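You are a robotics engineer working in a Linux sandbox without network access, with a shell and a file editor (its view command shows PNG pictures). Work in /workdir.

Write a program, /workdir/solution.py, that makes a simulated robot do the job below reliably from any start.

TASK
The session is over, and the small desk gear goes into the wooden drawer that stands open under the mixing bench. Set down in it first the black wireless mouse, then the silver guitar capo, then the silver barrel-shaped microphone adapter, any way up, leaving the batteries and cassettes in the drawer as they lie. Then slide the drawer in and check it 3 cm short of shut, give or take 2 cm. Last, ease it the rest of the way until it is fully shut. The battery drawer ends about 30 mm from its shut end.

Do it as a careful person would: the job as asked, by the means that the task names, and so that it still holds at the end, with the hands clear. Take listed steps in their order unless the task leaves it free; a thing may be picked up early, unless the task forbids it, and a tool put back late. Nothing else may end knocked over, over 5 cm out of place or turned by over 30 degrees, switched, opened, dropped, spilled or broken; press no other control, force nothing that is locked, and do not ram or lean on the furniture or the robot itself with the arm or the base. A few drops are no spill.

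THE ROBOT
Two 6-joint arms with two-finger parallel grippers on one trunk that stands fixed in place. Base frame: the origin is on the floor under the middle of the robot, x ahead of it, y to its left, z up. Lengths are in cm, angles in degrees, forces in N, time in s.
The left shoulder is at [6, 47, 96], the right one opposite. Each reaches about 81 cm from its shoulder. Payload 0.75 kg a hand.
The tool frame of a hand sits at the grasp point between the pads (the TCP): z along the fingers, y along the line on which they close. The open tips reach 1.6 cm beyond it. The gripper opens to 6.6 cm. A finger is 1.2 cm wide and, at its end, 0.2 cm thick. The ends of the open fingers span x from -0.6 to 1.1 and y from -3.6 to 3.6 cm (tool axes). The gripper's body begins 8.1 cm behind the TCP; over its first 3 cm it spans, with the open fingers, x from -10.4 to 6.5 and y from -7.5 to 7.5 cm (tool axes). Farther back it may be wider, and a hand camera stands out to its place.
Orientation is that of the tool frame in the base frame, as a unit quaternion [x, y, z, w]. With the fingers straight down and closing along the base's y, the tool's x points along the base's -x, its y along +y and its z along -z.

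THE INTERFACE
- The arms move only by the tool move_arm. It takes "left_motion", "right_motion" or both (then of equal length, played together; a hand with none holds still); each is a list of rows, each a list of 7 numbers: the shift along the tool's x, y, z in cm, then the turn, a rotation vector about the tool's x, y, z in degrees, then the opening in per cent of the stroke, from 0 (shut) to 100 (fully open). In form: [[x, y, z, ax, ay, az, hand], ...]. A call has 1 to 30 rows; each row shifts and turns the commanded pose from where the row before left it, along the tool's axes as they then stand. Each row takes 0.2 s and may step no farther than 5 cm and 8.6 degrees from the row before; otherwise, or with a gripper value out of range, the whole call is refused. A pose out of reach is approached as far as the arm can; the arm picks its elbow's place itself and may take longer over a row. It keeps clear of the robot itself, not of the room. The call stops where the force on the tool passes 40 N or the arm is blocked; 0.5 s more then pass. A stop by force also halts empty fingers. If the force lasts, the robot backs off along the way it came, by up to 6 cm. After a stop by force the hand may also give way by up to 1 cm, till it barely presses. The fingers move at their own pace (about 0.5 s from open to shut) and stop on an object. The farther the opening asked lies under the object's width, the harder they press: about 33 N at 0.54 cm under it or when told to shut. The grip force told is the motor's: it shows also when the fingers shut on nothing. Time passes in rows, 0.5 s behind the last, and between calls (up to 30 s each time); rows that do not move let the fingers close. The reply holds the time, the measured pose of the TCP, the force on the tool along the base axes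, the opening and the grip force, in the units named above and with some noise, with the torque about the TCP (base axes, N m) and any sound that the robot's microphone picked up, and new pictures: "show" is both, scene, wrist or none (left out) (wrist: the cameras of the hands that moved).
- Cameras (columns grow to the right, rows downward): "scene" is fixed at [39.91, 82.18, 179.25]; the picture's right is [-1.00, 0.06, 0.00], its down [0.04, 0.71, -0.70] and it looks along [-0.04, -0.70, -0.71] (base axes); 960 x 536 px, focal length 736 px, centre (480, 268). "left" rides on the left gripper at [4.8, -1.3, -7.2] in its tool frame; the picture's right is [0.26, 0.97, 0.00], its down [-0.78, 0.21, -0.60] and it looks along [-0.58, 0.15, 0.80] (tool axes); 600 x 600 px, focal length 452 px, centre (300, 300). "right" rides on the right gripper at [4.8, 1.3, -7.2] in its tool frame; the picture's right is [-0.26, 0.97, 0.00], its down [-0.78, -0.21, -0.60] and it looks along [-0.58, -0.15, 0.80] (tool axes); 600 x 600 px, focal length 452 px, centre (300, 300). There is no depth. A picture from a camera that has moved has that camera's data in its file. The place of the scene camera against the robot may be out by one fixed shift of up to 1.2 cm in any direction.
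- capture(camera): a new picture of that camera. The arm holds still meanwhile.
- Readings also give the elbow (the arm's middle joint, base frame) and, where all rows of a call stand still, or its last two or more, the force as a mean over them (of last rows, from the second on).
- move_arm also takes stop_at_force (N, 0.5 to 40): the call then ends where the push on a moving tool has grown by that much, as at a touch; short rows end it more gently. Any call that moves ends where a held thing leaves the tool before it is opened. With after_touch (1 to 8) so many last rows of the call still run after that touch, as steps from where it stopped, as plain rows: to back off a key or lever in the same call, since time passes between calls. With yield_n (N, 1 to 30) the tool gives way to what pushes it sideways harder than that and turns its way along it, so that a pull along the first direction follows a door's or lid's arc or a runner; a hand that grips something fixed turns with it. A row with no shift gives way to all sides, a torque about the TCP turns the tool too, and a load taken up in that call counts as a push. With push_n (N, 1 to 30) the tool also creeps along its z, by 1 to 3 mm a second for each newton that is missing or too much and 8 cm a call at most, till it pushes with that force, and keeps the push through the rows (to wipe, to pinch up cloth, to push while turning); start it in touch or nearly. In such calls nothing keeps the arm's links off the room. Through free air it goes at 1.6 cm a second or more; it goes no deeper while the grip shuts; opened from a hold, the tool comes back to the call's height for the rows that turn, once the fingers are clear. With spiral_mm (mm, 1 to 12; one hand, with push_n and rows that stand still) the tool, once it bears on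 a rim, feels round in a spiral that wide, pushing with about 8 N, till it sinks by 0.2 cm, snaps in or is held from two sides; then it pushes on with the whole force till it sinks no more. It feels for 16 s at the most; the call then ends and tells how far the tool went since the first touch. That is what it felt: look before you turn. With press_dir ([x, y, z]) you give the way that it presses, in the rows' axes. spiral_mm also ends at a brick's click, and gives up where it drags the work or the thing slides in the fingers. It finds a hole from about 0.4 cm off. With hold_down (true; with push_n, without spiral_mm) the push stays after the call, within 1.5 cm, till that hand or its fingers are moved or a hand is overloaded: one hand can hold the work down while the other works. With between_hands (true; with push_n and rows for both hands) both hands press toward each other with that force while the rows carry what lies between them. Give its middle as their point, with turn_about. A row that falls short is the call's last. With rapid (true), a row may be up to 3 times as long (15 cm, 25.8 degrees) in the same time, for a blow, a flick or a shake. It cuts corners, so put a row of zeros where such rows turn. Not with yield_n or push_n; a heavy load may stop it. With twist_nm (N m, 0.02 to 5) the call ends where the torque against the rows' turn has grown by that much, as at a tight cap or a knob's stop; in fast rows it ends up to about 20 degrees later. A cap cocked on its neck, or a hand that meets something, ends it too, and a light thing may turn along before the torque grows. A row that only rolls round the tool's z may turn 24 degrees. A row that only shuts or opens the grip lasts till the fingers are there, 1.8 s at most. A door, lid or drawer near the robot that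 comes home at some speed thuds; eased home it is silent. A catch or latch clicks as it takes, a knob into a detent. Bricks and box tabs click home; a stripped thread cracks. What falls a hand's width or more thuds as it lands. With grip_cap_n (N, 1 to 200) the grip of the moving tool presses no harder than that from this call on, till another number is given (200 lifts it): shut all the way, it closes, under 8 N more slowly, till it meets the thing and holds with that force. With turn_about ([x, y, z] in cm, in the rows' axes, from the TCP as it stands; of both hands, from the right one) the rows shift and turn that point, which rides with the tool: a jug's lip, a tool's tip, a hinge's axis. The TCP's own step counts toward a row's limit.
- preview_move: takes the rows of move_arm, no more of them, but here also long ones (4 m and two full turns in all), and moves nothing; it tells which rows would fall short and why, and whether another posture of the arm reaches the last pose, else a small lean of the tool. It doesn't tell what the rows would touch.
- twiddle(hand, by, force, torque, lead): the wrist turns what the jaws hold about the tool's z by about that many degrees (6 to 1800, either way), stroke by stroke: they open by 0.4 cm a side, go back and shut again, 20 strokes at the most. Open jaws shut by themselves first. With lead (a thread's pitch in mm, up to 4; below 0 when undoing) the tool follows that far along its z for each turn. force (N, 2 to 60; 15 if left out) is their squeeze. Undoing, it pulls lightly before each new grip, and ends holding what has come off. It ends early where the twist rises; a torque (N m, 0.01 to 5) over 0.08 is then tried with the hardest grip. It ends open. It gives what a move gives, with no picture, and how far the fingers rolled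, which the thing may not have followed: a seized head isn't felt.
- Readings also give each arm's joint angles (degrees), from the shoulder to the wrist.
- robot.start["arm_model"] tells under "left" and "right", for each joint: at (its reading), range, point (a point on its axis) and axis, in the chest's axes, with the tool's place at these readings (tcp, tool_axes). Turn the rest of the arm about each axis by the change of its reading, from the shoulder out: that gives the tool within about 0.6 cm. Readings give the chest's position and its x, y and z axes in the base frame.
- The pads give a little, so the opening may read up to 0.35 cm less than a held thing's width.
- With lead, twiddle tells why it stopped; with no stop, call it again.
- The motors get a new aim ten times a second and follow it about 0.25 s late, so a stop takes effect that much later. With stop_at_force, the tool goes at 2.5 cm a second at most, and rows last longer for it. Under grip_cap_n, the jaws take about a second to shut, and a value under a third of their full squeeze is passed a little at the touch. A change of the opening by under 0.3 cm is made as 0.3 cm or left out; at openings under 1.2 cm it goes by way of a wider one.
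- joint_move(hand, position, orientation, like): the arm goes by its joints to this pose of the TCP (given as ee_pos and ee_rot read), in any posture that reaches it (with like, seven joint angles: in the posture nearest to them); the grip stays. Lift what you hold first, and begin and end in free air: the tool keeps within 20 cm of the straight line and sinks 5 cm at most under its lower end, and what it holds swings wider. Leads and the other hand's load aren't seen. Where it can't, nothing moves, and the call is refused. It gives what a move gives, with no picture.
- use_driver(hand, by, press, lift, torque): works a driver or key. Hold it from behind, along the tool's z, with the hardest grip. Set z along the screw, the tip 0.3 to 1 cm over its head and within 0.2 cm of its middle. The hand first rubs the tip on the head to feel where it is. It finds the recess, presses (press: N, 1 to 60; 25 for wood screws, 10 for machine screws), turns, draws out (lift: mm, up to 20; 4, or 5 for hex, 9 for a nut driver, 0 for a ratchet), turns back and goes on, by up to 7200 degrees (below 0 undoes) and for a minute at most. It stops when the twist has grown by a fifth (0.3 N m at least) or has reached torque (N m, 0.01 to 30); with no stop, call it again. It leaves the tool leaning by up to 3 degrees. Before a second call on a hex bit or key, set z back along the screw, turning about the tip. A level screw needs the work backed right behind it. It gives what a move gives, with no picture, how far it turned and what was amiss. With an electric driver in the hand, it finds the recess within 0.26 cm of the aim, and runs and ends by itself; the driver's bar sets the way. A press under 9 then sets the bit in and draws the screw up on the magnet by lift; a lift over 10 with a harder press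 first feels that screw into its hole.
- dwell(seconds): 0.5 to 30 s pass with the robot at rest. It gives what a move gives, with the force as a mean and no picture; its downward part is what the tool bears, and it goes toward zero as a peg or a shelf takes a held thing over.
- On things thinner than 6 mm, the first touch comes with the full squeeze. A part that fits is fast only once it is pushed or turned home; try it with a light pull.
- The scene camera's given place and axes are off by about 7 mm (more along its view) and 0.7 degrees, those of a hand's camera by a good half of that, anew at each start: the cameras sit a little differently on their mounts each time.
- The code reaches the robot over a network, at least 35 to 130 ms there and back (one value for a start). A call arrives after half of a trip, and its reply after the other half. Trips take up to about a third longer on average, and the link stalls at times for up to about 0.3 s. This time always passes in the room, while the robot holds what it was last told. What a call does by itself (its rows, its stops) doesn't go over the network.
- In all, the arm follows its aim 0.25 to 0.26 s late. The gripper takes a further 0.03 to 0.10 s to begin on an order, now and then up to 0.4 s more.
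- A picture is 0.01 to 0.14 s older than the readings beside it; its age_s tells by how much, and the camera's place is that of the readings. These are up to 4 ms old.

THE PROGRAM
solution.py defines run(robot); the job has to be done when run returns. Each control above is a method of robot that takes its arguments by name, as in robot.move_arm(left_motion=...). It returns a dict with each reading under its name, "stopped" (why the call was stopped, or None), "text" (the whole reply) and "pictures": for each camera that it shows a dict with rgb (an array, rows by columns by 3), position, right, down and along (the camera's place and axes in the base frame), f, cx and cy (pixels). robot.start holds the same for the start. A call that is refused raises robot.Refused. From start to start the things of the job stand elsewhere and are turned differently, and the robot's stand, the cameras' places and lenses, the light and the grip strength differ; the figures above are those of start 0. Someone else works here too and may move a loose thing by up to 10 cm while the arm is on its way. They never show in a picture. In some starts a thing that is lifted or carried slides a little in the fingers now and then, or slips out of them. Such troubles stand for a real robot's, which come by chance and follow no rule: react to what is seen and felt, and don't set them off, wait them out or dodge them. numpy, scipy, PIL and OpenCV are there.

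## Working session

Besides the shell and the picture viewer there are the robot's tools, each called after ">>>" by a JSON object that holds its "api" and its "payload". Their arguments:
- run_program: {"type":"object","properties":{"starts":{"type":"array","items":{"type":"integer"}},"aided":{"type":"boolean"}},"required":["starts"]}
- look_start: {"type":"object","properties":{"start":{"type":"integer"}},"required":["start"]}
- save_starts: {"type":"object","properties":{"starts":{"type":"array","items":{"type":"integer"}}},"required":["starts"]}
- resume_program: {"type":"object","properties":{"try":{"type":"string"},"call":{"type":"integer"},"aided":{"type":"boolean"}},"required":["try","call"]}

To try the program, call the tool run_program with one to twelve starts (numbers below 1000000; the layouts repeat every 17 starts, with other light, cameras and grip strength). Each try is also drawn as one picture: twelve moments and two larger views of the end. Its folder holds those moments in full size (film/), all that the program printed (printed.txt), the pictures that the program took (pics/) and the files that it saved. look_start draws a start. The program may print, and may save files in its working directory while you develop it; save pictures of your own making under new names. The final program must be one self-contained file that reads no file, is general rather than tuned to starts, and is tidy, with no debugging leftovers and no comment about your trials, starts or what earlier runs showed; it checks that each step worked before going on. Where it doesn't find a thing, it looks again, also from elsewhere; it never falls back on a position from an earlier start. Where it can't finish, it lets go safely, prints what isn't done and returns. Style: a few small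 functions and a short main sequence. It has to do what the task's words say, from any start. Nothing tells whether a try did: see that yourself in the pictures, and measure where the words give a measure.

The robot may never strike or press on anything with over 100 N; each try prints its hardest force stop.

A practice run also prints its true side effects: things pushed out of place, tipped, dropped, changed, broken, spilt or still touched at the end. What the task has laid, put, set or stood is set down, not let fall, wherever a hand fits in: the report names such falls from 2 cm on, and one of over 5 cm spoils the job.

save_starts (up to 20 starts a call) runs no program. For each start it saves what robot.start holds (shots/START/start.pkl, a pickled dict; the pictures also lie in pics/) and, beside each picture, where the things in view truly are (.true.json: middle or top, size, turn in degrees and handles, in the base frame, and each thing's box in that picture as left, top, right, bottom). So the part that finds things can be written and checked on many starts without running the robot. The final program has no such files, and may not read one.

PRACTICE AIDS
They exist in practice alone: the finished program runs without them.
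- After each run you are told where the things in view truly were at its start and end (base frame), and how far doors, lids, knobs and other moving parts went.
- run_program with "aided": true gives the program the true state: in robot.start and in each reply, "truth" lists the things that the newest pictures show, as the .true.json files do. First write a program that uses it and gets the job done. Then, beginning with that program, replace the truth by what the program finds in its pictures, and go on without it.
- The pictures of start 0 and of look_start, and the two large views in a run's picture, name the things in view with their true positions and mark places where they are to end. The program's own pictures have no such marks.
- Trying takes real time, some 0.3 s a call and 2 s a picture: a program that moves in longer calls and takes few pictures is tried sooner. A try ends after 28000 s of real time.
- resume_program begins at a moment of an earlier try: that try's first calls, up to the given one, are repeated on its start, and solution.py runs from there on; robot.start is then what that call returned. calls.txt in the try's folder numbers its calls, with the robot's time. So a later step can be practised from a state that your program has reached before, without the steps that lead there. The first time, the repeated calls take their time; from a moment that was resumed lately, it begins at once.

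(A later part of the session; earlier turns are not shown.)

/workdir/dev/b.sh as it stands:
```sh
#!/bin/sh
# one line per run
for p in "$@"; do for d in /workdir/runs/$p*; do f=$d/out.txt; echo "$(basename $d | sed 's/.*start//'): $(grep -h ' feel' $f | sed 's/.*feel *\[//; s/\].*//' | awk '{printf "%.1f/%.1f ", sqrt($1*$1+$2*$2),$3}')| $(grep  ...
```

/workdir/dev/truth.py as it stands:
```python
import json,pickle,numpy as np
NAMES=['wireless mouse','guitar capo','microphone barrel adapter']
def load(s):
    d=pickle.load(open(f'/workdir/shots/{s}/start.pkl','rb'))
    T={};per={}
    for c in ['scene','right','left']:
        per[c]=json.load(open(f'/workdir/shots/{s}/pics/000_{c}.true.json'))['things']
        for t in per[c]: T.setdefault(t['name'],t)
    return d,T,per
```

```bash
cd /workdir; cat src/d_*.py src/e_*.py src/f_*.py
```

```text
# ---------------------------------------------------------------- shapes

Solid = namedtuple("Solid", "pose box")  # a box is its spans along x, y and z
Grip = namedtuple("Grip", "x y heading width play")  # its middle, closing line, width and leeway along the thing
# A thing's frame lies on what it rests on. likeness: the least match that counts as seeing it; skew and roll: how far
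# the fingers may well be off square; yields: the share of that skew by which it turns as they shut.
Thing = namedtuple("Thing", "name height likeness skew roll yields rim solids grips")


def rim_of(corners):
    """Points round a top view: x, y, the outward normal and how far in the side is rounded there."""
    rows = []
    for (x, y, rounding), following in zip(corners, np.roll(corners, -1, 0)):
        edge = following[:2] - (x, y)
        count, normal = int(np.hypot(*edge) / 0.7) + 1, edge[::-1] * (1, -1) / np.hypot(*edge)
        rows += [(*(x, y) + edge * (i + 0.5) / count, *normal, rounding) for i in range(count)]
    return np.array(rows)


def oval(half_x, half_y):
    angles = np.linspace(0, 2 * np.pi, 40, endpoint=False)
    circle = np.c_[np.cos(angles), np.sin(angles)]
    corners = np.sign(circle) * np.abs(circle) ** 0.84 * (half_x, half_y)
    return np.c_[corners, 0.7 * np.hypot(*corners.T)]


def slab(xs, ys, height, pose=np.eye(4)):
    return Solid(pose, [xs, ys, (0, height)])


MOUSE = Thing(
    "mouse", height=3.0, likeness=0.55, skew=20, roll=12, yields=0.25,
    rim=rim_of(oval(2.65, 4.6)),
    solids=[slab((-x, x), (-y, y), z) for x, y, z in [(2.75, 1.5, 2.3), (2.3, 3.0, 2.6), (1.4, 4.5, 3.0)]],
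    grips=[Grip(0, 0, 0, 5.5, 0.0)])
CAPO = Thing(
    "capo", height=1.2, likeness=0.55, skew=18, roll=8, yields=1.0,
    rim=rim_of([(x, y, 0.26) for x, y in [(3.35, -3), (3.35, 2.95), (-3.3, 2.95), (-3.3, 1.7), (2.25, 1.7),
                                          (2.25, -1.35), (-2.1, -0.3), (-2.3, -1.1), (2.25, -2.2), (2.25, -3)]]),
    solids=[slab((-3.35, 3.35), (1.7, 3), 1.2), slab((2.3, 3.35), (-3, 3), 1.2),
            slab((-2.35, 2.35), (-0.45, 0.45), 1.2, shift(0.05, -1.3) @ turn("Z", -13.7))],
    grips=[Grip(0.3, 0.6, 90, 4.8, 1.2), Grip(-0.5, 2.35, 90, 1.25, 1.2), Grip(2.82, 0.2, 0, 1.05, 0.3)])
ADAPTER = Thing(
    "adapter", height=1.8, likeness=0.45, skew=24, roll=18, yields=1.0,
    rim=rim_of([(-3.5, -0.88, 0.88), (3.5, -0.88, 0.15), (3.5, 0.88, 0.88), (-3.5, 0.88, 0.15)]),
    solids=[slab((-3.5, 3.5), (-0.9, 0.9), 1.8)],
    grips=[Grip(0, 0, 90, 1.8, 1.0)])
THINGS = [MOUSE, CAPO, ADAPTER]

BENCH_TOP, DRAWER_FLOOR, DRAWER_TOP, DRAWER_HALF, FRONT_THICKNESS, FRONT_SET_BACK = 84.0, 71.6, 80.3, 20.0, 2.8, 0.8
FRONT_BOTTOM, HANDLE_HEIGHT, HANDLE_OUT, HANDLE_HALF = 70.2, 75.0, 3.4, 6.0
WORK_AREA = [(1.2, 24.5), (-32, 42)]
CLUTTER = 27.0  # from this far in, the bench carries other gear
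DECK = Solid(np.eye(4), [(-60, 18.5), (-63, 63), (0, 83.5)])

TIP = np.array([0.5, 0.0, 1.6])
FINGER = np.array([(x, y, 1.6 - back) for back in (0, 0.7, 1.4, 2.2, 3, 4, 5.2, 6.6, 9)
                   for x in np.linspace(max(-0.37 * back, -2.7), min(1 + 0.35 * back, 2.8), 2 + (back > 1))
                   for y in (0, min(0.25 + 0.36 * back, 2.6))])
HAND_BODY = np.vstack([grid((-2.5, 2), np.linspace(-7.5, 7.5, 7), (-10.3, -8.1)), grid((-4, 3), (-3, 3), (-20, -14)),
                       grid((4, 6.5), (-2.6, 2.6), (-9.6, -7.2)), grid((-11, -7), (-2.4, 2.4), (-14, -10.5))])


def fingers(poses, opening):
    """Points on the fingers of hands at these poses and openings."""
    return np.concatenate([carry(poses @ shift(y=side * opening / 2), FINGER * (1, side, 1)) for side in (1, -1)], -2)


def outline(thing, margin=0.0):
    return np.vstack([carry(pose, block(*np.add(box, (-margin, margin)), 1.5)) for pose, box in thing.solids])


def placed(thing, pose):
    return [Solid(pose @ part, box) for part, box in thing.solids]


def gap(points, solids):
    """How far each set of points keeps from the solids; below 0 it cuts into one."""
    least = np.full(points.shape[:-2], 9.0)
    for pose, box in solids:
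        middle, half = np.mean(box, 1), np.ptp(box, axis=1) / 2
        outside = np.abs(carry(np.linalg.inv(pose @ shift(*middle)), points)) - half
        least = np.minimum(least, np.maximum(np.maximum(outside[..., 0], outside[..., 1]), outside[..., 2]).min(-1))
    return least


def crowding(gaps, wanted):
    """A cost: 0 at the wanted gap, 4 at a touch, and steeply more beyond."""
    return 4 * excess(1 - gaps / wanted) ** 2 + 20 * excess(-gaps)


class Desk:
    """What is known of the bench, the drawer and the things."""

    def __init__(self, frame, opening):
        self.frame, self.opening = frame, opening
        self.contents = []  # solids: what lay in the drawer before
        self.poses = {}  # of the things that lie somewhere, by name

    def front(self):
        return FRONT_SET_BACK - self.opening

    def bench(self):
        return Solid(self.frame, [(0, 99), (-99, 199), (0, BENCH_TOP)])

    def walls(self):
        front, half = self.front(), DRAWER_HALF
        return [Solid(self.frame, [xs, ys, (0, DRAWER_TOP)]) for xs, ys in
                [((front - 4, front + FRONT_THICKNESS), (-half - 4, half + 4)),
                 ((front, 9), (half, half + 4)), ((front, 9), (-half - 4, -half))]]

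    def floor(self):
        return Solid(self.frame, [(self.front(), 9), (-DRAWER_HALF, DRAWER_HALF), (0, DRAWER_FLOOR)])

    def in_sight(self, eye, points):
        """Which of the points show from the eye: those below the bench's top only through the drawer's mouth."""
        (eye,), points = carry(np.linalg.inv(self.frame), [eye]), carry(np.linalg.inv(self.frame), points)
        upward = (eye - points) / (eye - points)[..., 2:]
        rim, top = (points + upward * (z - points[..., 2:]) for z in (DRAWER_TOP, BENCH_TOP))
        through = (rim[..., 0] > self.front() + FRONT_THICKNESS) & (np.abs(rim[..., 1]) < DRAWER_HALF)
        return (points[..., 2] > DRAWER_TOP) | through & (np.maximum(rim, top)[..., 0] < -0.3)

    def place(self, pose):
        return (np.linalg.inv(self.frame) @ pose)[:3, 3]

    def has_room(self, thing, pose):
        """Whether the thing could lie there: on the clear part of the bench, or in the drawer beside what it held."""
        if level_of(pose) == BENCH_TOP:
            return all(low < value < high for value, (low, high) in zip(self.place(pose), WORK_AREA))
        return gap(carry(pose, outline(thing)), self.walls() + self.contents) > -0.6

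    def expect(self, thing, pose):
        """Note that the thing should lie under this pose."""
        level = BENCH_TOP if self.place(pose)[0] > 0 else DRAWER_FLOOR
        self.poses[thing.name] = shift(*pose[:2, 3], level) @ turn("Z", heading(pose))

    def others(self, but):
        return [(thing, self.poses[thing.name]) for thing in THINGS if thing is not but and thing.name in self.poses]

    def loose(self, but=None):
        """Everything that could be pushed, but for one thing."""
        things = [solid for thing, pose in self.others(but) for solid in placed(thing, pose)]
        return things + self.contents + [Solid(self.frame, [(CLUTTER, 99), (-99, 199), (0, BENCH_TOP + 9)])]


# ---------------------------------------------------------------- planning

Plan = namedtuple("Plan", "cost arm helper grasp opening width held release")
GRASP_BOUNDS = [(0, 0.999), (-1, 1), (-180, 180), (-25, 65), (-25, 25), (1.2, 4.8)]
CARRY_HEIGHT = 4.0


def level_of(pose):
    return BENCH_TOP if pose[2, 3] > DRAWER_TOP else DRAWER_FLOOR


def raised(hands, level, height):
    """The hands, which work at a level, moved straight up to work that high over the bench."""
    return shift(z=BENCH_TOP + height - level) @ hands


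def hovering(hands, level):
    """Where the hands stand back from their work so that their cameras show it."""
    return raised(hands, level, 0) @ shift(1, 0, -5 / np.maximum(-hands[..., 2, 2], 0.5))


def hand_cost(desk, thing, hands, opening, level):
    """For the hand's nearness to all but the thing; its fingers may touch what the thing rests on."""
    rest, others = (desk.bench(), [DECK]) if level > DRAWER_TOP else (desk.floor(), [DECK, desk.bench(), *desk.walls()])
    others += desk.loose(but=thing)
    cost = crowding(gap(fingers(hands, opening), others), 1.5)
    return cost + crowding(gap(carry(hands, HAND_BODY), others + [rest]), 2.0)


def grasps(desk, arm, thing, poses, level, values):
    """Hand poses that take the thing; their openings; the widths held; its poses once the fingers shut; the costs."""
    choice, along, yaw, pitch, roll, room = values.T
    grip = Grip(*np.array(thing.grips)[(choice * len(thing.grips)).astype(int)].T)
    middles = poses @ shift(grip.x, grip.y, thing.height / 2) @ turn("Z", grip.heading) @ shift(y=along * grip.play)
    middle, skew = shift(*middles[:, :3, 3].T), (yaw - heading(middles)) % 180 - 90
    opening = np.minimum(grip.width + room, STROKE)
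    hands = middle @ hand_turn(yaw, pitch, roll) @ shift(*-TIP)
    lowest = fingers(hands, opening)[..., 2].min(-1)
    bite = np.minimum((lowest - level - 0.1) / np.maximum(-hands[:, 2, 2], 0.1), 1.6)
    hands = hands @ shift(z=bite)
    cost = (skew / thing.skew) ** 2 + (roll / thing.roll) ** 2 + (pitch / 45) ** 2 + 0.3 * along**2
    cost += arm.strain(hands, raised(hands, level, CARRY_HEIGHT), hovering(hands, level))
    cost += hand_cost(desk, thing, hands, opening, level)
    cost += crowding(gap(fingers(hands, opening), placed(thing, poses)), 1.2) + crowding(bite, 0.6)
    return hands, opening, grip.width, middle @ turn("Z", thing.yields * skew) @ np.linalg.inv(middle) @ poses, cost


def releases(desk, arm, thing, hands, poses, width, level, values):
    """For hands that took the thing at these poses: hand poses that set it down; its poses then; the costs."""
    x, y, yaw, tip, roll = values.T
    facing = turn("Z", 90 - heading(hands, axis=1)) @ shift(*-poses[:, :3, 3].T)
    spots = shift(*(desk.frame @ shift(x, y, level))[:, :3, 3].T)
    lying, tilting = spots @ turn("Z", yaw) @ facing @ poses, spots @ turn("ZXY", yaw, roll, tip) @ facing
    hands, opening = tilting @ hands, np.minimum(width + 1.2, STROKE)
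    lowest = carry(tilting @ poses, outline(thing))[..., 2].min(-1)
    touch = np.minimum(lowest, fingers(hands, opening)[..., 2].min(-1))
    hands = shift(z=level - touch) @ hands
    cost = (tip**2 + roll**2) / 20**2 + (level - touch) ** 2 + arm.strain(hands, raised(hands, level, CARRY_HEIGHT))
    cost += hand_cost(desk, thing, hands, opening, level)
    others = desk.loose(but=thing) + ([desk.bench(), *desk.walls()] if level < DRAWER_TOP else [])
    return hands, lying, cost + crowding(gap(carry(lying, outline(thing)), others), 2.0)


def plan_move(desk, thing, arm, helper=None):
    """The arm's best way to bring the thing into the drawer, or to where on the bench the helper can take it."""
    pose = desk.poses[thing.name]
    level = BENCH_TOP if helper else DRAWER_FLOOR
    area = [(4.5, 20), (-22, 30)] if helper else [(desk.front(), 0), (-DRAWER_HALF, DRAWER_HALF)]
    bounds = GRASP_BOUNDS + area + [(-180, 180), (-40, 40), (-40, 40)] + GRASP_BOUNDS * bool(helper)

    def plans(values):
        grasp, opening, width, gripped, cost = grasps(desk, arm, thing, pose, level_of(pose), values[:, :6])
        release, lying, more = releases(desk, arm, thing, grasp, gripped, width, level, values[:, 6:11])
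        cost += more + ((arm.inverse(release) - arm.inverse(grasp))[:, 3:] ** 2).sum(1) / 120**2
        if helper:
            cost += 3 + grasps(desk, helper, thing, lying, level, values[:, 11:])[-1]
        return cost, grasp, opening, width, np.linalg.inv(grasp) @ gripped, release

    values, cost = search(lambda values: plans(values)[0], bounds)
    return Plan(cost, arm, helper, *(part[0] for part in plans(values[None])[1:]))


def choose_plan(desk, thing, arms):
    """The best move by either arm; where both find it hard, one may pass the thing to the other."""
    plans = [plan_move(desk, thing, arm) for arm in arms]
    if min(plan.cost for plan in plans) > 9 and level_of(desk.poses[thing.name]) == BENCH_TOP:
        plans += [plan_move(desk, thing, *pair) for pair in (arms, arms[::-1])]
    return min(plans, key=lambda plan: plan.cost)


# ---------------------------------------------------------------- seeing the bench and the drawer


def straight_edges(views):
    """The straight edges seen from above: for both ends of each, the camera's place and a ray that sinks by 1."""
    places, rays = [], []
    for view in views:
        grey = (255 * (cv2.cvtColor(view.picture["rgb"], cv2.COLOR_RGB2GRAY) / 255) ** 0.6).astype(np.uint8)
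        ends = cv2.createLineSegmentDetector().detect(grey)[0]
        ends = np.zeros((0, 2, 2)) if ends is None else ends.reshape(-1, 2, 2)
        ends = ends[np.linalg.norm(ends[:, 0] - ends[:, 1], axis=1) > 35] - centre_of(view.picture)
        found = np.insert(ends / view.picture["f"], 2, 1, axis=2) @ camera(view)[:3, :3].T
        rays += list(found[(found[..., 2] < -0.3).all(1)].reshape(-1, 3))
        places += [camera(view)[:3, 3]] * (len(rays) - len(places))
    places, rays = np.reshape(places, (-1, 3)), np.reshape(rays, (-1, 3))
    return places, rays / -rays[:, 2:]


def at_height(edges, height):
    places, rays = edges
    return places + rays * (places[:, 2:] - height)


def support(edges, frames, lines, blur):
    """How much of the edges runs along level lines: each is a height, the axis it crosses, where, and its span."""
    total = 0
    for height, axis, place, low, high in lines:
        ends = carry(np.linalg.inv(frames), at_height(edges, height))
        place, low, high = (np.reshape(value, (-1, 1)) for value in (place, low, high))
        off, along = (ends[..., axis] - place) / blur, np.clip(ends[..., 1 - axis], low, high)
        length = np.abs(along[..., ::2] - along[..., 1::2])
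        total += (np.sqrt(length) * np.exp(-(off[..., ::2] ** 2 + off[..., 1::2] ** 2) / 2)).sum(-1)
    return total


def desk_lines(opening):
    front, half = FRONT_SET_BACK - opening, DRAWER_HALF
    bench = [(BENCH_TOP, 0, 0, -60, 60), (BENCH_TOP - 3, 0, 0, -60, 60)]
    fronts = [(DRAWER_TOP - below, 0, front + back, -half - 3, half + 3)
              for below, back in ((0, 0), (0, 2), (0.9, FRONT_THICKNESS))]
    sides = [(height, 1, side * (half + out), front, 0) for side in (1, -1)
             for height, out in ((DRAWER_TOP - 0.9, 0.8), (DRAWER_TOP - 0.9, 0), (DRAWER_FLOOR, 0))]
    return bench, fronts, sides


def find_desk(views):
    """The bench with its open drawer, or None. Any edge may be the bench's; the drawer has to fit to it."""
    edges = straight_edges(views)
    first, second = at_height(edges, BENCH_TOP).reshape(-1, 2, 3).transpose(1, 0, 2)
    yaws = np.degrees(np.arctan2(*(second - first).T[1::-1])) % 180 - 90
    distances = (turn("Z", yaws)[:, :3, 0] * first).sum(1)
    guesses = np.c_[yaws, distances][(distances > 30) & (distances < 75)]

    def frames(yaw, distance, side=0.0):
        return turn("Z", yaw) @ shift(distance, side)

    def fit(yaw, distance, side, opening, blur):
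        return support(edges, frames(yaw, distance, side), sum(desk_lines(opening), []), blur)

    found, sides, openings = [], np.arange(-45, 45, 0.5), np.arange(8, 32, 0.5)
    for yaw, distance in guesses[np.argsort(-support(edges, frames(*guesses.T), desk_lines(0)[0], 0.6))[:40]]:
        side = sides[support(edges, frames(yaw, distance, sides), desk_lines(20)[2], 0.6).argmax()]
        opening = openings[support(edges, frames(yaw, distance, side), desk_lines(openings)[1], 0.6).argmax()]
        found.append((yaw, distance, side, opening))
    if not found:
        return None
    best = np.array(found[fit(*np.transpose(found), 0.6).argmax()])
    best = search(lambda values: -fit(*values.T, 0.35), np.c_[best - 2, best + 2], 300, 20, 60)[0]
    parts = [support(edges, frames(*best[:3]), lines, 0.5)[0] for lines in desk_lines(best[3])]
    return Desk(frames(*best[:3]), best[3]) if min(parts) > 12 else None


def measure_opening(desk, views):
    """How far the nearly shut drawer stands open, by its front's lower edge and its handle against the bench's edge."""
    slips, openings = grid(np.arange(-1, 1, 0.1), np.arange(-1, 10, 0.1)).T
    front = FRONT_SET_BACK - openings
    lines = [(FRONT_BOTTOM, 0, front, -DRAWER_HALF, DRAWER_HALF)]
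    lines += [(HANDLE_HEIGHT, 0, front - HANDLE_OUT + side, -HANDLE_HALF, HANDLE_HALF) for side in (-0.45, 0.45)]
    fits = support(straight_edges(views), desk.frame @ shift(slips), lines + desk_lines(0)[0], 0.25)
    return openings[fits.argmax()]
```

```bash
cd /workdir; cat src/g_*.py src/h_*.py
```

```text
# ---------------------------------------------------------------- seeing the things

CELL, REACH = 0.2, 0.2  # of maps; and how far to both sides of an outline its edge is measured


def cues(view, blur, others=()):
    """Redness, greenness and brightness, all as logarithms; there are none where the fingers or other things show."""
    red, green, blue = cv2.split(np.log(cv2.GaussianBlur(view.picture["rgb"].astype(np.float32), (0, 0), blur) + 4))
    image = cv2.merge([red - blue, 2 * green - red - blue, green])
    covers = list(project(view, fingers(np.eye(4), view.width).reshape(2, -1, 3), mount(view, view.arm.error)))
    for points in (carry(pose, outline(thing, 0.4)) for thing, pose in others):
        if carry(np.linalg.inv(camera(view)), points)[:, 2].min() > 1:
            covers.append(project(view, points))
    for pixels in covers:
        cv2.fillConvexPoly(image, cv2.convexHull(pixels.astype(np.int32)), (np.nan,) * 3)
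    return image


def edge_map(desk, views, area, height, others=()):
    """Places on a level area of the bench frame, and how sharply each cue changes there in most views."""
    xs, ys = (np.arange(low, high, CELL) for low, high in area)
    places = grid(xs, ys, [height]).reshape(len(xs), len(ys), 3)
    points, maps = carry(desk.frame, places), []
    for view in views:
        plan = sample(cues(view, 1.0, others), project(view, points))
        plan[~desk.in_sight(camera(view)[:3, 3], points)] = np.nan
        around = sliding_window_view(np.pad(plan, [(1, 1), (1, 1), (0, 0)], "edge"), (3, 3), (0, 1))
        maps.append(np.ptp(around, axis=(3, 4)))
    return places, np.ma.median(np.ma.masked_invalid(maps), axis=0).filled(0)


def find_contents(desk, views):
    """Boxes round what lies in the open part of the drawer."""
    area = [(desk.front() + FRONT_THICKNESS + 1.5, -1), (1 - DRAWER_HALF, DRAWER_HALF - 1)]
    places, edges = edge_map(desk, views, area, DRAWER_FLOOR + 0.7)
    coloured = np.hypot(edges[..., 0], edges[..., 1]) > 0.45
    groups, count = label(binary_dilation(coloured, iterations=int(2.5 / CELL)))
    members = [places[coloured & (groups == number + 1)] for number in range(count)]
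    return [slab(*np.c_[part.min(0), part.max(0)][:2], DRAWER_FLOOR + 1.5, desk.frame)
            for part in members if len(part) * CELL**2 > 2]


def silhouette(thing, eyes):
    """Points on the thing's outline as each eye sees it, and their normals, in the thing's frame."""
    outward, rounding, rise = np.insert(thing.rim[:, 2:4], 2, 0, axis=1), thing.rim[:, 4:], thing.height / 2
    middles = np.insert(thing.rim[:, :2], 2, rise, axis=1) - rounding * outward
    sight = eyes[:, None] - middles
    out, up = sight[..., 2:], -(sight * outward).sum(-1, keepdims=True)
    points = middles + (rounding**2 * out * outward + rise**2 * up * (0, 0, 1)) / np.hypot(rounding * out, rise * up)
    return points, (out * outward + up * (0, 0, 1)) / np.hypot(out, up)


def sights_of(desk, thing, views, pose):
    """The nearest few views in which nothing hides the thing's place, each with its camera and its cues."""
    middle, sights = carry(pose, [(0, 0, thing.height / 2)]), []
    for view in sorted(views, key=lambda view: distance(camera(view), pose)):
        eye = camera(view)
        if len(sights) < 4 and desk.in_sight(eye[:3, 3], middle)[0]:
            image = cues(view, 0.4 * REACH * view.picture["f"] / distance(eye, pose), desk.others(thing))
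            if np.isfinite(sample(image, project(view, middle + block((-1, 1), (-1, 1), (0, 0))[None]))).mean() > 0.5:
                sights.append((view, eye, image))
    return sights


def match(desk, thing, views, guess, radius, spin):
    """The pose near the guess at which the thing's outline best runs along edges with wood outside, and how well."""
    sights = sights_of(desk, thing, views, guess)
    if not sights:
        return guess, 0.0

    def poses(values):
        return shift(*values.T[:3]) @ guess @ turn("Z", values[:, 3])

    def fits(values):
        back, parts = np.linalg.inv(poses(values)), []
        for view, eye, image in sights:
            points, normals = silhouette(thing, (back @ eye)[:, :3, 3])
            outer, inner = (project(view, points + side * normals, back @ eye) for side in (REACH, -REACH))
            edge = sample(image, outer) - sample(image, inner)
            parts.append(np.tanh(edge[..., 0] / 0.2) / 2 + np.tanh(np.abs(edge[..., 2]) / 0.3) / 2)
        return np.hstack(parts)

    def cost(values):
        return 4 * values[:, 2] ** 2 - np.nansum(fits(values) - 0.2, 1)

    bounds = [(-radius, radius), (-radius, radius), (-0.8, 0.8), (-spin, spin)]
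    values = search(cost, bounds, int(600 * radius), 25, 120)[0]
    best = fits(values[None])
    return poses(values[None])[0], np.nansum(best) / max(np.isfinite(best).sum(), 0.6 * best.size)


def busy_places(desk, thing, views, area, level):
    """Poses at the few places of an area that have the most edges round them, and nothing else that is known."""
    places, edges = edge_map(desk, views, area, level + 1, desk.others(thing))
    edges[gap(carry(desk.frame, places)[..., None, :], desk.contents) < 0.3] = 0
    busy = cv2.GaussianBlur(np.tanh(edges[..., 0] / 0.25) ** 2 + np.tanh(edges[..., 2] / 0.35) ** 2, (0, 0), 2 / CELL,
                            borderType=cv2.BORDER_CONSTANT)
    peaks = (busy == maximum_filter(busy, int(4 / CELL))) & (busy > 0.15)
    return [desk.frame @ shift(x, y, level) for x, y, _ in places[peaks][np.argsort(-busy[peaks])[:4]]]


def find_thing(desk, thing, views):
    """Note where the views show the thing, on the bench or in the drawer. False if they don't."""
    last = [desk.poses[thing.name]] if thing.name in desk.poses else []
    guesses = last + busy_places(desk, thing, views, WORK_AREA, BENCH_TOP)
    if last and desk.place(last[0])[0] < 8:
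        floor = [(desk.front() + FRONT_THICKNESS + 0.5, 0), (0.5 - DRAWER_HALF, DRAWER_HALF - 0.5)]
        guesses += busy_places(desk, thing, views, floor, DRAWER_FLOOR)
    sides = [np.eye(4), np.diag([1, -1, 1, 1])] if thing is CAPO else [np.eye(4)]
    found = [match(desk, thing, views, guess @ side, 3.5, 180) for guess in guesses for side in sides]
    found = [(pose, score) for pose, score in found if score > thing.likeness and desk.has_room(thing, pose)]
    if found:
        pose, _ = max(found, key=lambda hit: hit[1] - sum(0.01 * min(distance(hit[0], before), 15) for before in last))
        desk.poses[thing.name] = shift(z=level_of(pose) - pose[2, 3]) @ pose
    return bool(found)


# ---------------------------------------------------------------- looking

SURVEY = [(38, 46, 106, 5, 12, 0), (48, 34, 102, -10, 22, 10), (28, 26, 110, -10, -5, 0), (48, 32, 102, -80, 15, 0),
          (36, 20, 112, -45, 15, -15), (26, 10, 108, -15, 8, 12), (44, 14, 104, -25, 28, 10), (40, 24, 102, 40, 10, 10)]
STANDPOINTS = [shift(), shift(-3, 0, 5), shift(-7, 0, 1)]
CLEAR = BENCH_TOP + 7


def park(arm):
    home = shift(30, 50 * arm.sign, 108) @ hand_turn(0, 5)
    if distance(arm.pose(), home) > 4:
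        arm.move(home, above=CLEAR + 5)


def survey(arms, standpoint):
    """Each hand in turn looks over the place in front of the robot from several sides."""
    views = []
    for arm in arms:
        park(arm)
    for arm in arms:
        arm.grip(STROKE)
        for x, y, z, yaw, pitch, roll in SURVEY:
            arm.move(standpoint @ shift(x, arm.sign * y, z) @ hand_turn(arm.sign * yaw, pitch, arm.sign * roll))
            views.append(arm.look())
        park(arm)
    return views


def vantage(arm, target, aside):
    """A hand pose whose camera looks down on the target, turned aside from the arm's own direction."""
    yaw = np.degrees(np.arctan2(*(target - arm.shoulder)[1::-1])) + aside

    def poses(values):
        return shift(*target) @ hand_turn(*(values + (yaw, -20, 0)).T) @ shift(7.5, -2 * arm.sign, -14)

    def cost(values):
        return arm.strain(poses(values)) + ((values / (30, 30, 20)) ** 2).sum(1)

    return poses(search(cost, [(-60, 60), (-5, 65), (-25, 25)], 500, 12, 100)[0])


def look_at(arm, target):
    """Two views of a place, from its two sides."""
    views = []
    arm.opening = STROKE
    for aside in (-35, 35):
        arm.move(vantage(arm, np.maximum(target, (-np.inf, -np.inf, DRAWER_TOP)), aside), above=CLEAR)
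        views.append(arm.look())
    return views


def explore(arms):
    """Calibrate the arms; find the bench, the drawer, what it holds and the three things."""
    views = []
    for standpoint in STANDPOINTS:
        views += survey(arms, standpoint)
        calibrate(arms, views[-2 * len(SURVEY):])
        desk = find_desk(views)
        if desk:
            desk.contents = find_contents(desk, views)
            if all(find_thing(desk, thing, views) for thing in THINGS):
                return desk
    raise Hitch("the drawer or one of the things is not to be seen")


def locate(arms, desk, thing, arm):
    """Find the thing anew: first with this arm where it last was, then everywhere."""
    return (find_thing(desk, thing, look_at(arm, desk.poses[thing.name][:3, 3]))
            or any(find_thing(desk, thing, survey(arms, standpoint)) for standpoint in STANDPOINTS[:2]))
```

```bash
cd /workdir; cat src/i_*.py src/j_*.py; cat dev/s8.py
```

```text
# ---------------------------------------------------------------- stowing


def lower(arm, hand, level):
    """From above, bring the hand straight down until it or its load rests on the level."""
    arm.settle(raised(hand, level, 2), 1.5, 0.25)
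    if level < BENCH_TOP:
        arm.move(shift(z=7) @ hand, 1.5)
        arm.settle(shift(z=2) @ hand, 1.0, 0.25)
    arm.feel_down(hand)


def rise(arm, pace):
    """Bring the hand and its load over the bench: straight out of the drawer, then by the shoulder alone."""
    start = arm.pose()
    for height in np.arange(BENCH_TOP - arm.lowest(start), 3, -6)[::-1]:
        arm.move(shift(z=height) @ start, pace)
    arm.move(arm.route(arm.pose(), BENCH_TOP + CARRY_HEIGHT - 0.5)[0], pace)


def pick(desk, thing, plan, wary):
    """Take the thing; when wary, first make sure from close by that it still lies there."""
    arm, pose = plan.arm, desk.poses[thing.name]
    level = level_of(pose)
    arm.opening = plan.opening
    arm.move(hovering(plan.grasp, level), above=BENCH_TOP + CARRY_HEIGHT + 1)
    arm.settle(hovering(plan.grasp, level), 1.5, 0.5)
    if wary and level == BENCH_TOP and match(desk, thing, [arm.look()], pose, 1.2, 10)[1] < thing.likeness - 0.05:
        raise Hitch("it no longer seems to lie there")
    lower(arm, plan.grasp, level)
    arm.grip(0)
    if abs(arm.width() - plan.width) > 0.7:
        arm.grip(plan.opening)
        raise Hitch("the fingers did not close on it properly")
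    arm.load = [carry(plan.held, outline(thing))]
    rise(arm, 1.0)


def put(desk, arm, hand, level):
    """Carry the load over the bench for as long as the arm can, then set it down with the hand at this pose."""
    above = raised(hand, level, CARRY_HEIGHT)
    if level < BENCH_TOP:
        ways = shift(*np.outer(desk.frame[:3, 0], np.arange(max(4 - desk.place(hand)[0], 1)))) @ above
        arm.move(ways[arm.strain(ways) < arm.strain(above) + 0.5][-1], 2.0, BENCH_TOP + CARRY_HEIGHT - 0.5)
    arm.move(above, 2.0, BENCH_TOP + CARRY_HEIGHT - 0.5)
    lower(arm, hand, level)
    arm.let_go()


def transfer(desk, thing, plan, wary):
    """Carry out a plan, and note where the thing is then to be expected. False if something came between."""
    arm, level, done = plan.arm, level_of(desk.poses[thing.name]), False
    try:
        pick(desk, thing, plan, wary)
        put(desk, arm, plan.release, BENCH_TOP if plan.helper else DRAWER_FLOOR)
        desk.expect(thing, plan.release @ plan.held)
        done = True
    except Hitch as hitch:
        print(f"{thing.name}: {hitch}; looking again")
        if isinstance(hitch, Slip):
            desk.expect(thing, arm.pose() @ plan.held)
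        elif arm.load:
            with suppress(Slip):
                put(desk, arm, plan.grasp, level)
    rise(arm, 1.5)
    return done


def stow(arms, desk, thing):
    """Set the thing down in the drawer, trying again where it was moved, missed or lost on the way."""
    missed_at = None
    for _ in range(12):
        plan, expected = choose_plan(desk, thing, arms), desk.poses[thing.name]
        park(arms[1 - arms.index(plan.arm)])
        seen = locate(arms, desk, thing, plan.arm)
        pose = desk.poses[thing.name]
        if distance(pose, expected) > 3:
            continue
        plan = plan_move(desk, thing, plan.arm, plan.helper)
        if level_of(pose) == DRAWER_FLOOR and (not seen or plan.cost > 15):
            print(f"{thing.name}: not set down; it fell over the drawer and cannot be taken up again")
            return
        if not seen or plan.cost > 40:
            raise Hitch(f"the {thing.name} is {'out of reach' if seen else 'not to be seen'}")
        if not transfer(desk, thing, plan, wary=missed_at is None or distance(pose, missed_at) > 1.5):
            missed_at = pose
        elif not plan.helper:
            seen = locate(arms, desk, thing, plan.arm)
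            if level_of(desk.poses[thing.name]) == DRAWER_FLOOR:
                print(f"{thing.name}: set down in the drawer" + ("" if seen else ", but not seen there"))
                return
    raise Hitch(f"the {thing.name} could not be brought into the drawer")


def stand_down(arm):
    """Set down whatever the hand still holds right below it, and draw the arm back."""
    with suppress(Hitch, arm.robot.Refused):
        if arm.load:
            arm.feel_down(shift(z=-20) @ arm.pose())
            arm.let_go()
            rise(arm, 1.5)
        park(arm)


# ---------------------------------------------------------------- the drawer

CHECK_AT = 3.0


class Push:
    """A way for one hand to slide the drawer in, with its shut fingertips on the front beside the handle."""

    def __init__(self, desk, arm):
        self.desk, self.arm, self.length = desk, arm, desk.opening
        bounds = [(-18, 18), (74, 78), (-60, 60), (5, 70), (-60, 60), (20, 70)]
        self.values, self.cost = search(self.costs, bounds, 1000, 25)

    def hands(self, openings, values=None):
        """The hand's poses at these openings: it turns from a first yaw and pitch to a last as it goes."""
        side, height, *angles = (self.values if values is None else values).T
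        share = np.clip(np.divide(openings, self.length), 0, 1)
        yaw, pitch = (last + share * (first - last) for first, last in zip(angles[:2], angles[2:]))
        spots = self.desk.frame @ shift(FRONT_SET_BACK - openings, side, height)
        return spots @ hand_turn(yaw, pitch) @ shift(z=-TIP[2])

    def costs(self, values):
        frame, openings = self.desk.frame, np.linspace(self.length + 2.5, -0.5, 5)
        hands = self.hands(openings[:, None], values)
        cost = (((values - (0, 76.5, 0, 45, 0, 55)) / (20, 2, 60, 40, 40, 20)) ** 2).sum(1)
        cost += self.arm.strain(*hands, shift(z=12) @ hands[0])
        cost += (excess(110 - self.arm.inverse(hands)[..., 2].min(0)) / 20) ** 2
        top, half = Solid(frame, [(0, 99), (-99, 199), (BENCH_TOP - 3, BENCH_TOP)]), HANDLE_HALF + 1
        for hand, face in zip(hands, FRONT_SET_BACK - np.minimum(openings, self.length)):
            body = carry(hand, HAND_BODY)
            handle = slab((face - HANDLE_OUT - 0.6, face), (-half, half), HANDLE_HEIGHT + 1, frame)
            cost += crowding(gap(np.concatenate([fingers(hand, 0.0), body], 1), [DECK, top, handle]), 2.0)
            cost += crowding(gap(body, [slab((face, 9), (-24, 24), DRAWER_TOP, frame)]), 2.0)
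        return cost

    def reached(self):
        """The opening at which the front would touch the fingertips."""
        return FRONT_SET_BACK - carry(np.linalg.inv(self.desk.frame), fingers(self.arm.pose(), 0.0))[:, 0].max()

    def approach(self):
        start = self.hands(self.desk.opening + 2.5)
        self.arm.opening = 0.0
        self.arm.move(shift(z=12) @ start, above=CLEAR - 3)
        self.arm.settle(start, 1.5, 0.3)

    def slide(self, opening, pace):
        """Push steadily till the fingertips have come to an opening."""
        for _ in range(8):
            reached = self.reached()
            if reached > opening + 0.25:
                self.arm.trace(self.hands(np.linspace(reached, opening, int((reached - opening) / pace) + 2)))

    def press_home(self, step=0.1):
        """Push on in small steps till the hand gets no farther though it pushes harder. False if that never comes."""
        places, pushes = [], []
        for _ in range(50):
            free = self.arm.nudge(step * self.desk.frame[:3, 0])
            places.append(self.reached())
            pushes.append(-self.arm.force() @ self.desk.frame[:3, 0])
            stalled = len(places) > 4 and places[-5] - places[-1] < 1.5 * step and pushes[-1] - pushes[-5] > 6
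            if places[-1] < 1.3 and (stalled or not free):
                return True
        return False

    def withdraw(self):
        """Draw back, and measure from above how far the drawer stands open."""
        self.arm.move(self.hands(self.reached() + 4), 1.5)
        self.arm.move(shift(z=10) @ self.arm.pose())
        views = look_at(self.arm, carry(self.desk.frame, [(-3, 0, DRAWER_TOP)])[0])
        self.desk.opening = measure_opening(self.desk, views)


def check_drawer(desk, push):
    """Slide the drawer in and halt it short of shut."""
    aim = CHECK_AT
    for _ in range(3):
        push.approach()
        push.slide(aim + 3, 0.5)
        push.slide(aim, 0.25)
        felt = push.reached()
        push.withdraw()
        seen, desk.opening = desk.opening, max(desk.opening, felt)
        if seen < CHECK_AT + 1.5 and felt < CHECK_AT + 1.5:
            print(f"drawer: halted {seen:.1f} cm short of shut")
            return
        aim = max(aim - 1, CHECK_AT - 1.2)
    raise Hitch(f"the drawer stands {desk.opening:.1f} cm open")


def shut_drawer(desk, push):
    """Ease the drawer in until it bears on its end."""
    for _ in range(3):
        push.approach()
        push.slide(1.5, 0.2)
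        home = push.press_home()
        push.withdraw()
        if home and desk.opening < 0.25:
            print("drawer: shut")
            return
    raise Hitch(f"the drawer stands {desk.opening:.1f} cm open")


# ---------------------------------------------------------------- the job


def run(robot):
    arms = [Arm(robot, "left"), Arm(robot, "right")]
    to_do = [f"stowing the {thing.name}" for thing in THINGS] + ["checking the drawer", "shutting the drawer"]
    try:
        desk = explore(arms)
        for thing in THINGS:
            stow(arms, desk, thing)
            to_do.pop(0)
        push = min((Push(desk, arm) for arm in arms), key=lambda push: push.cost)
        park(arms[1 - arms.index(push.arm)])
        for step in (check_drawer, shut_drawer):
            step(desk, push)
            to_do.pop(0)
    except (Hitch, robot.Refused) as hitch:
        print(f"Stopped: {hitch}. Not done: {', '.join(to_do)}.")
    for arm in arms:
        stand_down(arm)
# replay every find_thing of logged runs with the present code
import sys; sys.path.insert(0,'dev')
from env import *
for name in RUNS(*sys.argv[1:]):
    arms,views,V,fr = getrun(name); desk=desk_of(name,views); desk.contents=find_contents(desk,views[:16])
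    L=pickle.load(open(f'runs/{name}/log.pkl','rb')); n=0; out=[]; tag=''; prev={}
    for e in L[1:]:
        if e[0]=='capture': n+=1
        if e[0]=='found':
            th=[t for t in THINGS if t.name==e[1]][0]; k=2 if V[n-1]['tag'].startswith('look at') else 16
            desk.poses=dict(prev); was=e[2].get(th.name)
            if k==2 and was is not None and was[2,3]<80: desk.poses[th.name]=shift(0.5,0.5)@was
            M=[]; m0=match
            def spy(*a): r=m0(*a); M.append(r); return r
            find_thing.__globals__['match']=spy; ok=find_thing(desk,th,views[n-k:n]); find_thing.__globals__['match']=m0
            t=max([s for p,s in M if distance(p,was)<1.8] or [0]); f=max([s for p,s in M if distance(p,was)>=3 and desk.has_room(th,p)] or [0])
            out.append('%s%s%.2f/%.2f%s'%(th.name[0],'_' if was[2,3]<80 else ' ',t,f,'' if ok and distance(desk.poses[th.name],was)<1 else '!')); prev=e[2]
    print(name[-2:],' '.join(out),flush=True)
```

```bash
cd /workdir; cat dev/env.py; cat dev/trace.py; ls runs | tail -30; dev/b.sh 013; dev/b.sh 012; dev/b.sh 011
```

```text
import sys,glob,time; sys.path.insert(0,'/workdir/dev')
from scipy.optimize import minimize
import os
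for _f in sorted(glob.glob('/workdir/src/[a-y]_*.py')): exec(compile(open(_f).read(),_f,'exec'))
from truth import load,NAMES
np.set_printoptions(precision=1,suppress=True,linewidth=170)
def true_desk(T):
    tr=T['battery drawer tray']
    desk=Desk(shift(*tr['top'][:2])@turn('Z',tr['yaw']+90),22.0)
    desk.contents=[Solid(desk.frame,[(-16.5,0),(-0.9,19),(0,DRAWER_FLOOR+1.4)])]
    for th,n in zip(THINGS,NAMES):
        if n in T: desk.poses[th.name]=shift(*T[n]['centre'][:2],84.0)@turn('Z',T[n]['yaw'])
    return desk
def ypr(P):
    a=Rotation.from_matrix(P[:3,:3]@np.diag([-1,1,-1])).as_euler('ZXY',degrees=True); return np.array([a[0],-a[2],a[1]])
import pickle
from logs import readlog,sheet
def getrun(run,recal=False):
    start,V=readlog(run)
    class R: pass
    R.start=start
    arms=[Arm(R,x) for x in('left','right')]; views=[]
    for v in V:
        if v['side']=='scene': views.append(None); continue
        a=arms[v['side']=='right']; a.reply=v['reply']; views.append(View(a,a.read_joints(),a.width(),v['picture']))
    f=f'/workdir/runs/{run}/cal.npy'
    if recal or not os.path.exists(f):
        calibrate(arms,views[:16]); np.save(f,[a.error for a in arms])
    arms[0].error,arms[1].error=np.load(f)
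    s=int(run.split('start')[1])%17; tr=load(s)[1]['battery drawer tray']
    return arms,views,V,shift(*tr['top'][:2])@turn('Z',tr['yaw']+90)
def RUNS(*p): return [os.path.basename(x) for q in (p or ('005','006')) for x in sorted(glob.glob(f'/workdir/runs/{q}*'))]
def tpose(v,thing):
    n=NAMES[THINGS.index(thing)]
    for t in v['truth'] or []:
        if t['name']==n: return shift(*t['centre'][:2],84.0 if t['centre'][2]>82 else DRAWER_FLOOR)@turn('Z',t['yaw']),t
    return None,None

def desk_of(run,views):
    f=f'/workdir/runs/{run}/desk.pkl'
    if not os.path.exists(f):
        d=find_desk(views[:16]); pickle.dump((d.frame,d.opening),open(f,'wb'))
    return Desk(*pickle.load(open(f,'rb')))
import warnings; warnings.simplefilter('ignore')
def draw(v,items,gamma=0.7):
    im=(255*(v.picture['rgb']/255)**gamma).astype(np.uint8)
    for th,p,c in items:
        T=(np.linalg.inv(p)@camera(v))[None]; q,n=silhouette(th,T[:,:3,3])
        for x in project(v,q,T)[0]:
            if np.abs(x).max()<3000: cv2.circle(im,tuple(x.round().astype(int)),2,c,-1)
    return im


# ======== development tracing
import pickle, time, sys, traceback
np.set_printoptions(precision=2, suppress=True, linewidth=170)
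_LOG = []; _OUT = open('out.txt', 'w'); _T = [0.0]; _N = [0]; _print = print
def say(*a):
    _print('%3d %5.0f' % (_N[0], _T[0]), *a, file=_OUT, flush=True); _LOG.append(('say', ' '.join(map(str, a)), None))
def print(*a):
    _print(*a); say('PRINT', *a)
class Rec:
    def __init__(self, robot):
        self.r, self.start, self.Refused = robot, robot.start, robot.Refused
        _LOG.append(('start', {}, dict(robot.start)))
    def __getattr__(self, name):
        def call(**kw):
            reply = getattr(self.r, name)(**kw); _N[0] += 1; _T[0] = reply.get('t', _T[0])
            _LOG.append((name, kw, dict(reply)))
            t = reply.get('text', '').lower()
            if 'heard' in t: say('   HEARD', t[t.index('heard'):][:20].split(chr(10))[0])
            if reply.get('stopped'):
                side = 'left' if 'left_motion' in kw else 'right'
                say('   STOP', reply['stopped'][:20], reply['stopped'][30:85], 'bend', reply[side + '_joint angles'][3])
            return reply
        return call
def _ypr(P):
    a = Rotation.from_matrix(P[:3, :3] @ np.diag([-1, 1, -1])).as_euler('ZXY', degrees=True); return np.array([a[0], -a[2], a[1]]).round()
def _p(P): return '(%.1f %.1f %.1f %.0f%s)' % (*P[:3, 3], heading(P), ' flipped' if np.linalg.det(P) < 0 else '')
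def _wrap(owner, name, before=None, after=None):
    f = owner[name] if isinstance(owner, dict) else getattr(owner, name)
    def g(*a, **k):
        if before: before(*a, **k)
        r = f(*a, **k)
        if after: after(r, *a, **k)
        return r
    owner.__setitem__(name, g) if isinstance(owner, dict) else setattr(owner, name, g)
_G = globals(); _M = []
_wrap(_G, 'survey', lambda *a: say('look survey'))
_wrap(_G, 'look_at', lambda arm, t: say('look at', t))
_wrap(_G, 'calibrate', None, lambda r, arms, v: (say('pairs', r, arms[0].error, arms[1].error), np.save('cal.npy', [a.error for a in arms])))
_wrap(_G, 'find_desk', None, lambda d, v: d and (say('desk', _p(d.frame), d.opening.round(1)), pickle.dump((d.frame, d.opening), open('desk.pkl', 'wb'))))
_wrap(_G, 'find_contents', None, lambda r, *a: say('contents', [np.ravel(b[:2]) for p, b in r]))
_wrap(_G, 'match', None, lambda r, d, th, v, g, rad, spin: _M.append(r) if rad > 2 else say(' hover match %.2f' % r[1], _p(r[0])))
_wrap(_G, 'find_thing', lambda *a: _M.clear(), lambda r, d, th, v: (say('find', th.name, r and _p(d.poses[th.name]), '|', *['%.2f%s' % (s, _p(p)) for p, s in sorted(_M, key=lambda m: -m[1])[:3]]), _LOG.append(('found', th.name, dict(d.poses)))))
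_wrap(_G, 'transfer', lambda d, th, p, wary: (say('transfer', th.name, p.arm.side, 'relay' if p.helper else '', 'cost %.1f' % p.cost, _ypr(p.grasp), 'w %.1f %.1f' % (p.width, p.opening), '->', _p(p.release @ p.held), _ypr(p.release), 'wary' if wary else ''), say('look hover', th.name)))
_wrap(Arm, 'feel_down', None, lambda r, a, goal: say(' feel', (a.pose() - goal)[:3, 3], a.force(), 'w', a.width()))
_wrap(Push, 'press_home', None, lambda r, p: say(' home', r, '%.2f' % p.reached(), p.arm.force()))
_wrap(Arm, 'grip', None, lambda r, a, o: o == 0 and say(' width', a.width(), a.reply[a.side + '_grip_force']))
_wrap(Push, '__init__', None, lambda r, p, d, a: say('push', a.side, '%.1f' % p.cost, p.values))
_wrap(Push, 'slide', None, lambda r, p, o, pace: say(' slide', o, 'reached %.2f' % p.reached()))
_wrap(_G, 'measure_opening', None, lambda r, *a: say(' seen %.1f' % r))
_run = run
def run(robot):
    try:
        _run(Rec(robot))
    except Exception:
        say(traceback.format_exc()); raise
    finally:
        say('end'); pickle.dump(_LOG, open('log.pkl', 'wb'))
006_start12
006_start15
006_start2
006_start3
006_start4
006_start7
006_start9
007_start1
008_start1
009_start1
010_start23
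010_start25
011_start27
011_start28
011_start30
011_start31
011_start33
011_start40
012_start17
012_start18
012_start21
012_start24
012_start29
012_start32
013_start19
013_start20
013_start22
013_start26
013_start35
013_start48
19: 0.3/0.2 0.2/0.1 0.1/0.1 0.2/-0.2 0.1/0.0 0.2/-0.7 | 5.49 1.12 1.66 | surveys 2 stops 0 |  s 6.0 6.24 s 3.0 3.24 seen 2.2 s 1.5 1.45 home True -0.12 seen -0.1 
20: 0.0/-0.2 0.0/-0.5 0.1/-0.1 0.3/-0.6 0.1/-0.1 0.2/-0.8 | 5.44 1.12 1.66 | surveys 1 stops 0 |  s 6.0 6.04 s 3.0 2.88 seen 2.7 s 1.5 1.34 home True -0.07 seen -0.0 
22: 0.1/0.7 0.1/0.2 0.1/0.8 0.2/-0.5 0.1/0.8 0.4/-0.3 | 5.48 1.11 1.65 | surveys 1 stops 1 |  s 6.0 6.18 s 3.0 3.17 seen 2.7 s 1.5 1.58 home True 0.47 seen -0.1 
26: 0.0/-0.2 0.1/-0.4 0.2/-0.4 0.1/-0.8 0.1/-0.6 0.2/-0.6 | 5.47 4.44 1.65 | surveys 1 stops 0 |  s 6.0 6.04 s 3.0 3.08 seen 2.0 s 1.5 1.59 home True -0.39 seen 0.1 
35: 0.1/-0.2 0.3/-0.5 0.1/-0.1 0.1/0.9 0.0/-0.0 0.3/-0.4 | 5.47 4.92 1.65 | surveys 1 stops 1 |  s 6.0 6.04 s 3.0 2.98 seen 3.0 s 1.5 1.69 home True -0.08 seen -0.0 
48: 0.1/0.1 0.2/-0.3 0.1/0.0 0.1/-0.2 0.0/0.2 0.2/-1.0 | 5.45 1.09 1.67 | surveys 1 stops 0 |  s 6.0 6.04 s 3.0 3.12 seen 2.8 s 1.5 1.58 home True 0.15 seen -0.1 
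17: 0.1/-0.1 0.2/-0.1 0.2/-0.1 0.2/-1.1 0.0/-0.2 0.2/-0.6 | 5.34 1.09 1.64 | surveys 1 stops 1 |  s 6.0 6.01 s 3.0 3.02 seen 2.4 s 1.5 1.50 home True -0.01 seen -0.0 
18: 0.1/-0.3 0.1/-0.1 0.1/-0.4 0.1/-0.8 0.1/-0.3 0.1/-0.6 0.2/-0.3 0.1/-0.8 | 5.45 5.51 4.55 1.66 | surveys 1 stops 11 |  s 6.0 6.09 s 3.0 2.75 seen 2.8 s 1.5 1.65 home True -0.12 seen -0.0 
21: 0.2/0.2 0.1/0.1 0.2/0.1 0.3/-0.3 0.2/0.2 0.5/0.4 0.1/0.2 0.6/-0.0 | 5.46 5.45 1.1 1.66 | surveys 1 stops 1 |  s 6.0 6.01 s 3.0 3.05 seen 3.0 s 1.5 1.49 home True -0.08 seen -0.1 
24: 0.1/-0.3 0.0/-0.6 0.1/-0.2 0.3/-0.8 0.1/-0.3 0.1/-1.7 0.2/-0.3 0.1/-0.5 | 5.29 5.65 1.08 1.66 | surveys 2 stops 2 |  s 6.0 6.08 s 3.0 2.87 seen 3.0 s 1.5 1.48 home True -0.24 seen -0.1 
29: 0.1/-0.3 0.2/-0.3 0.1/-0.2 0.1/-0.5 0.1/-0.0 0.5/-0.6 0.2/-0.1 0.2/-1.0 | 5.62 5.5 1.09 1.68 | surveys 3 stops 0 |  s 6.0 6.01 s 3.0 2.97 seen 3.0 s 1.5 1.46 home True -0.14 seen -0.1 
32: 0.1/-0.0 0.1/-0.2 0.2/-0.0 0.0/-0.0 0.3/-0.1 0.0/0.1 0.2/-0.9 0.2/0.2 0.2/-0.6 | 5.44 5.46 5.25 1.09 1.66 | surveys 2 stops 1 |  s 6.0 6.12 s 3.0 3.16 seen 3.0 s 1.5 1.55 home True 0.01 seen -0.0 
27: 0.1/-0.5 0.1/-0.5 0.2/2.1 0.2/-0.1 0.1/-1.1 0.1/-0.2 0.2/-0.6 | 5.45 0.0 4.35 1.66 | surveys 1 stops 0 |  s 6.0 6.00 s 3.0 3.02 seen 2.9 s 1.8 1.97 home True -0.13 seen -0.1 
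28: 0.0/-0.0 0.2/-0.1 0.1/0.6 0.0/0.0 0.1/-0.1 0.1/-0.9 | 5.49 1.12 1.68 | surveys 1 stops 1 |  s 6.0 5.97 s 3.0 3.12 seen 3.0 s 1.8 1.71 home True -0.09 seen -0.1 
30: 0.1/-0.4 0.0/-0.7 0.2/0.2 0.0/-0.7 0.2/-1.1 0.1/-0.5 0.3/-0.9 | 5.36 0.0 1.12 1.66 | surveys 1 stops 5 |  s 6.0 6.11 s 3.0 2.83 seen 3.0 s 1.8 1.86 home True -0.23 seen -0.0 
31: 0.1/-0.1 0.2/-0.6 0.1/0.0 0.2/-0.5 0.2/0.1 0.1/-0.8 | 5.53 4.55 1.67 | surveys 1 stops 1 |  s 6.0 6.09 s 3.0 3.23 seen 3.2 s 1.8 1.93 home True -0.01 seen -0.0 
33: 0.2/-0.2 0.3/-0.3 0.1/0.0 0.2/-0.1 0.1/0.0 0.2/-0.6 | 5.47 4.52 1.67 | surveys 1 stops 0 |  s 6.0 6.22 s 3.0 3.01 seen 3.0 s 1.8 1.68 home True 0.03 seen -0.0 
40: 0.1/0.0 0.1/0.1 0.1/2.1 0.2/1.9 0.1/0.0 0.0/2.1 0.0/0.0 0.2/-0.8 0.2/0.1 0.2/0.1 | 5.45 5.45 0.0 1.1 0.0 1.1 1.65 | surveys 1 stops 3 |  s 6.0 6.06 s 3.0 2.94 seen 2.7 s 1.8 1.71 home True 0.12 seen -0.2 
```

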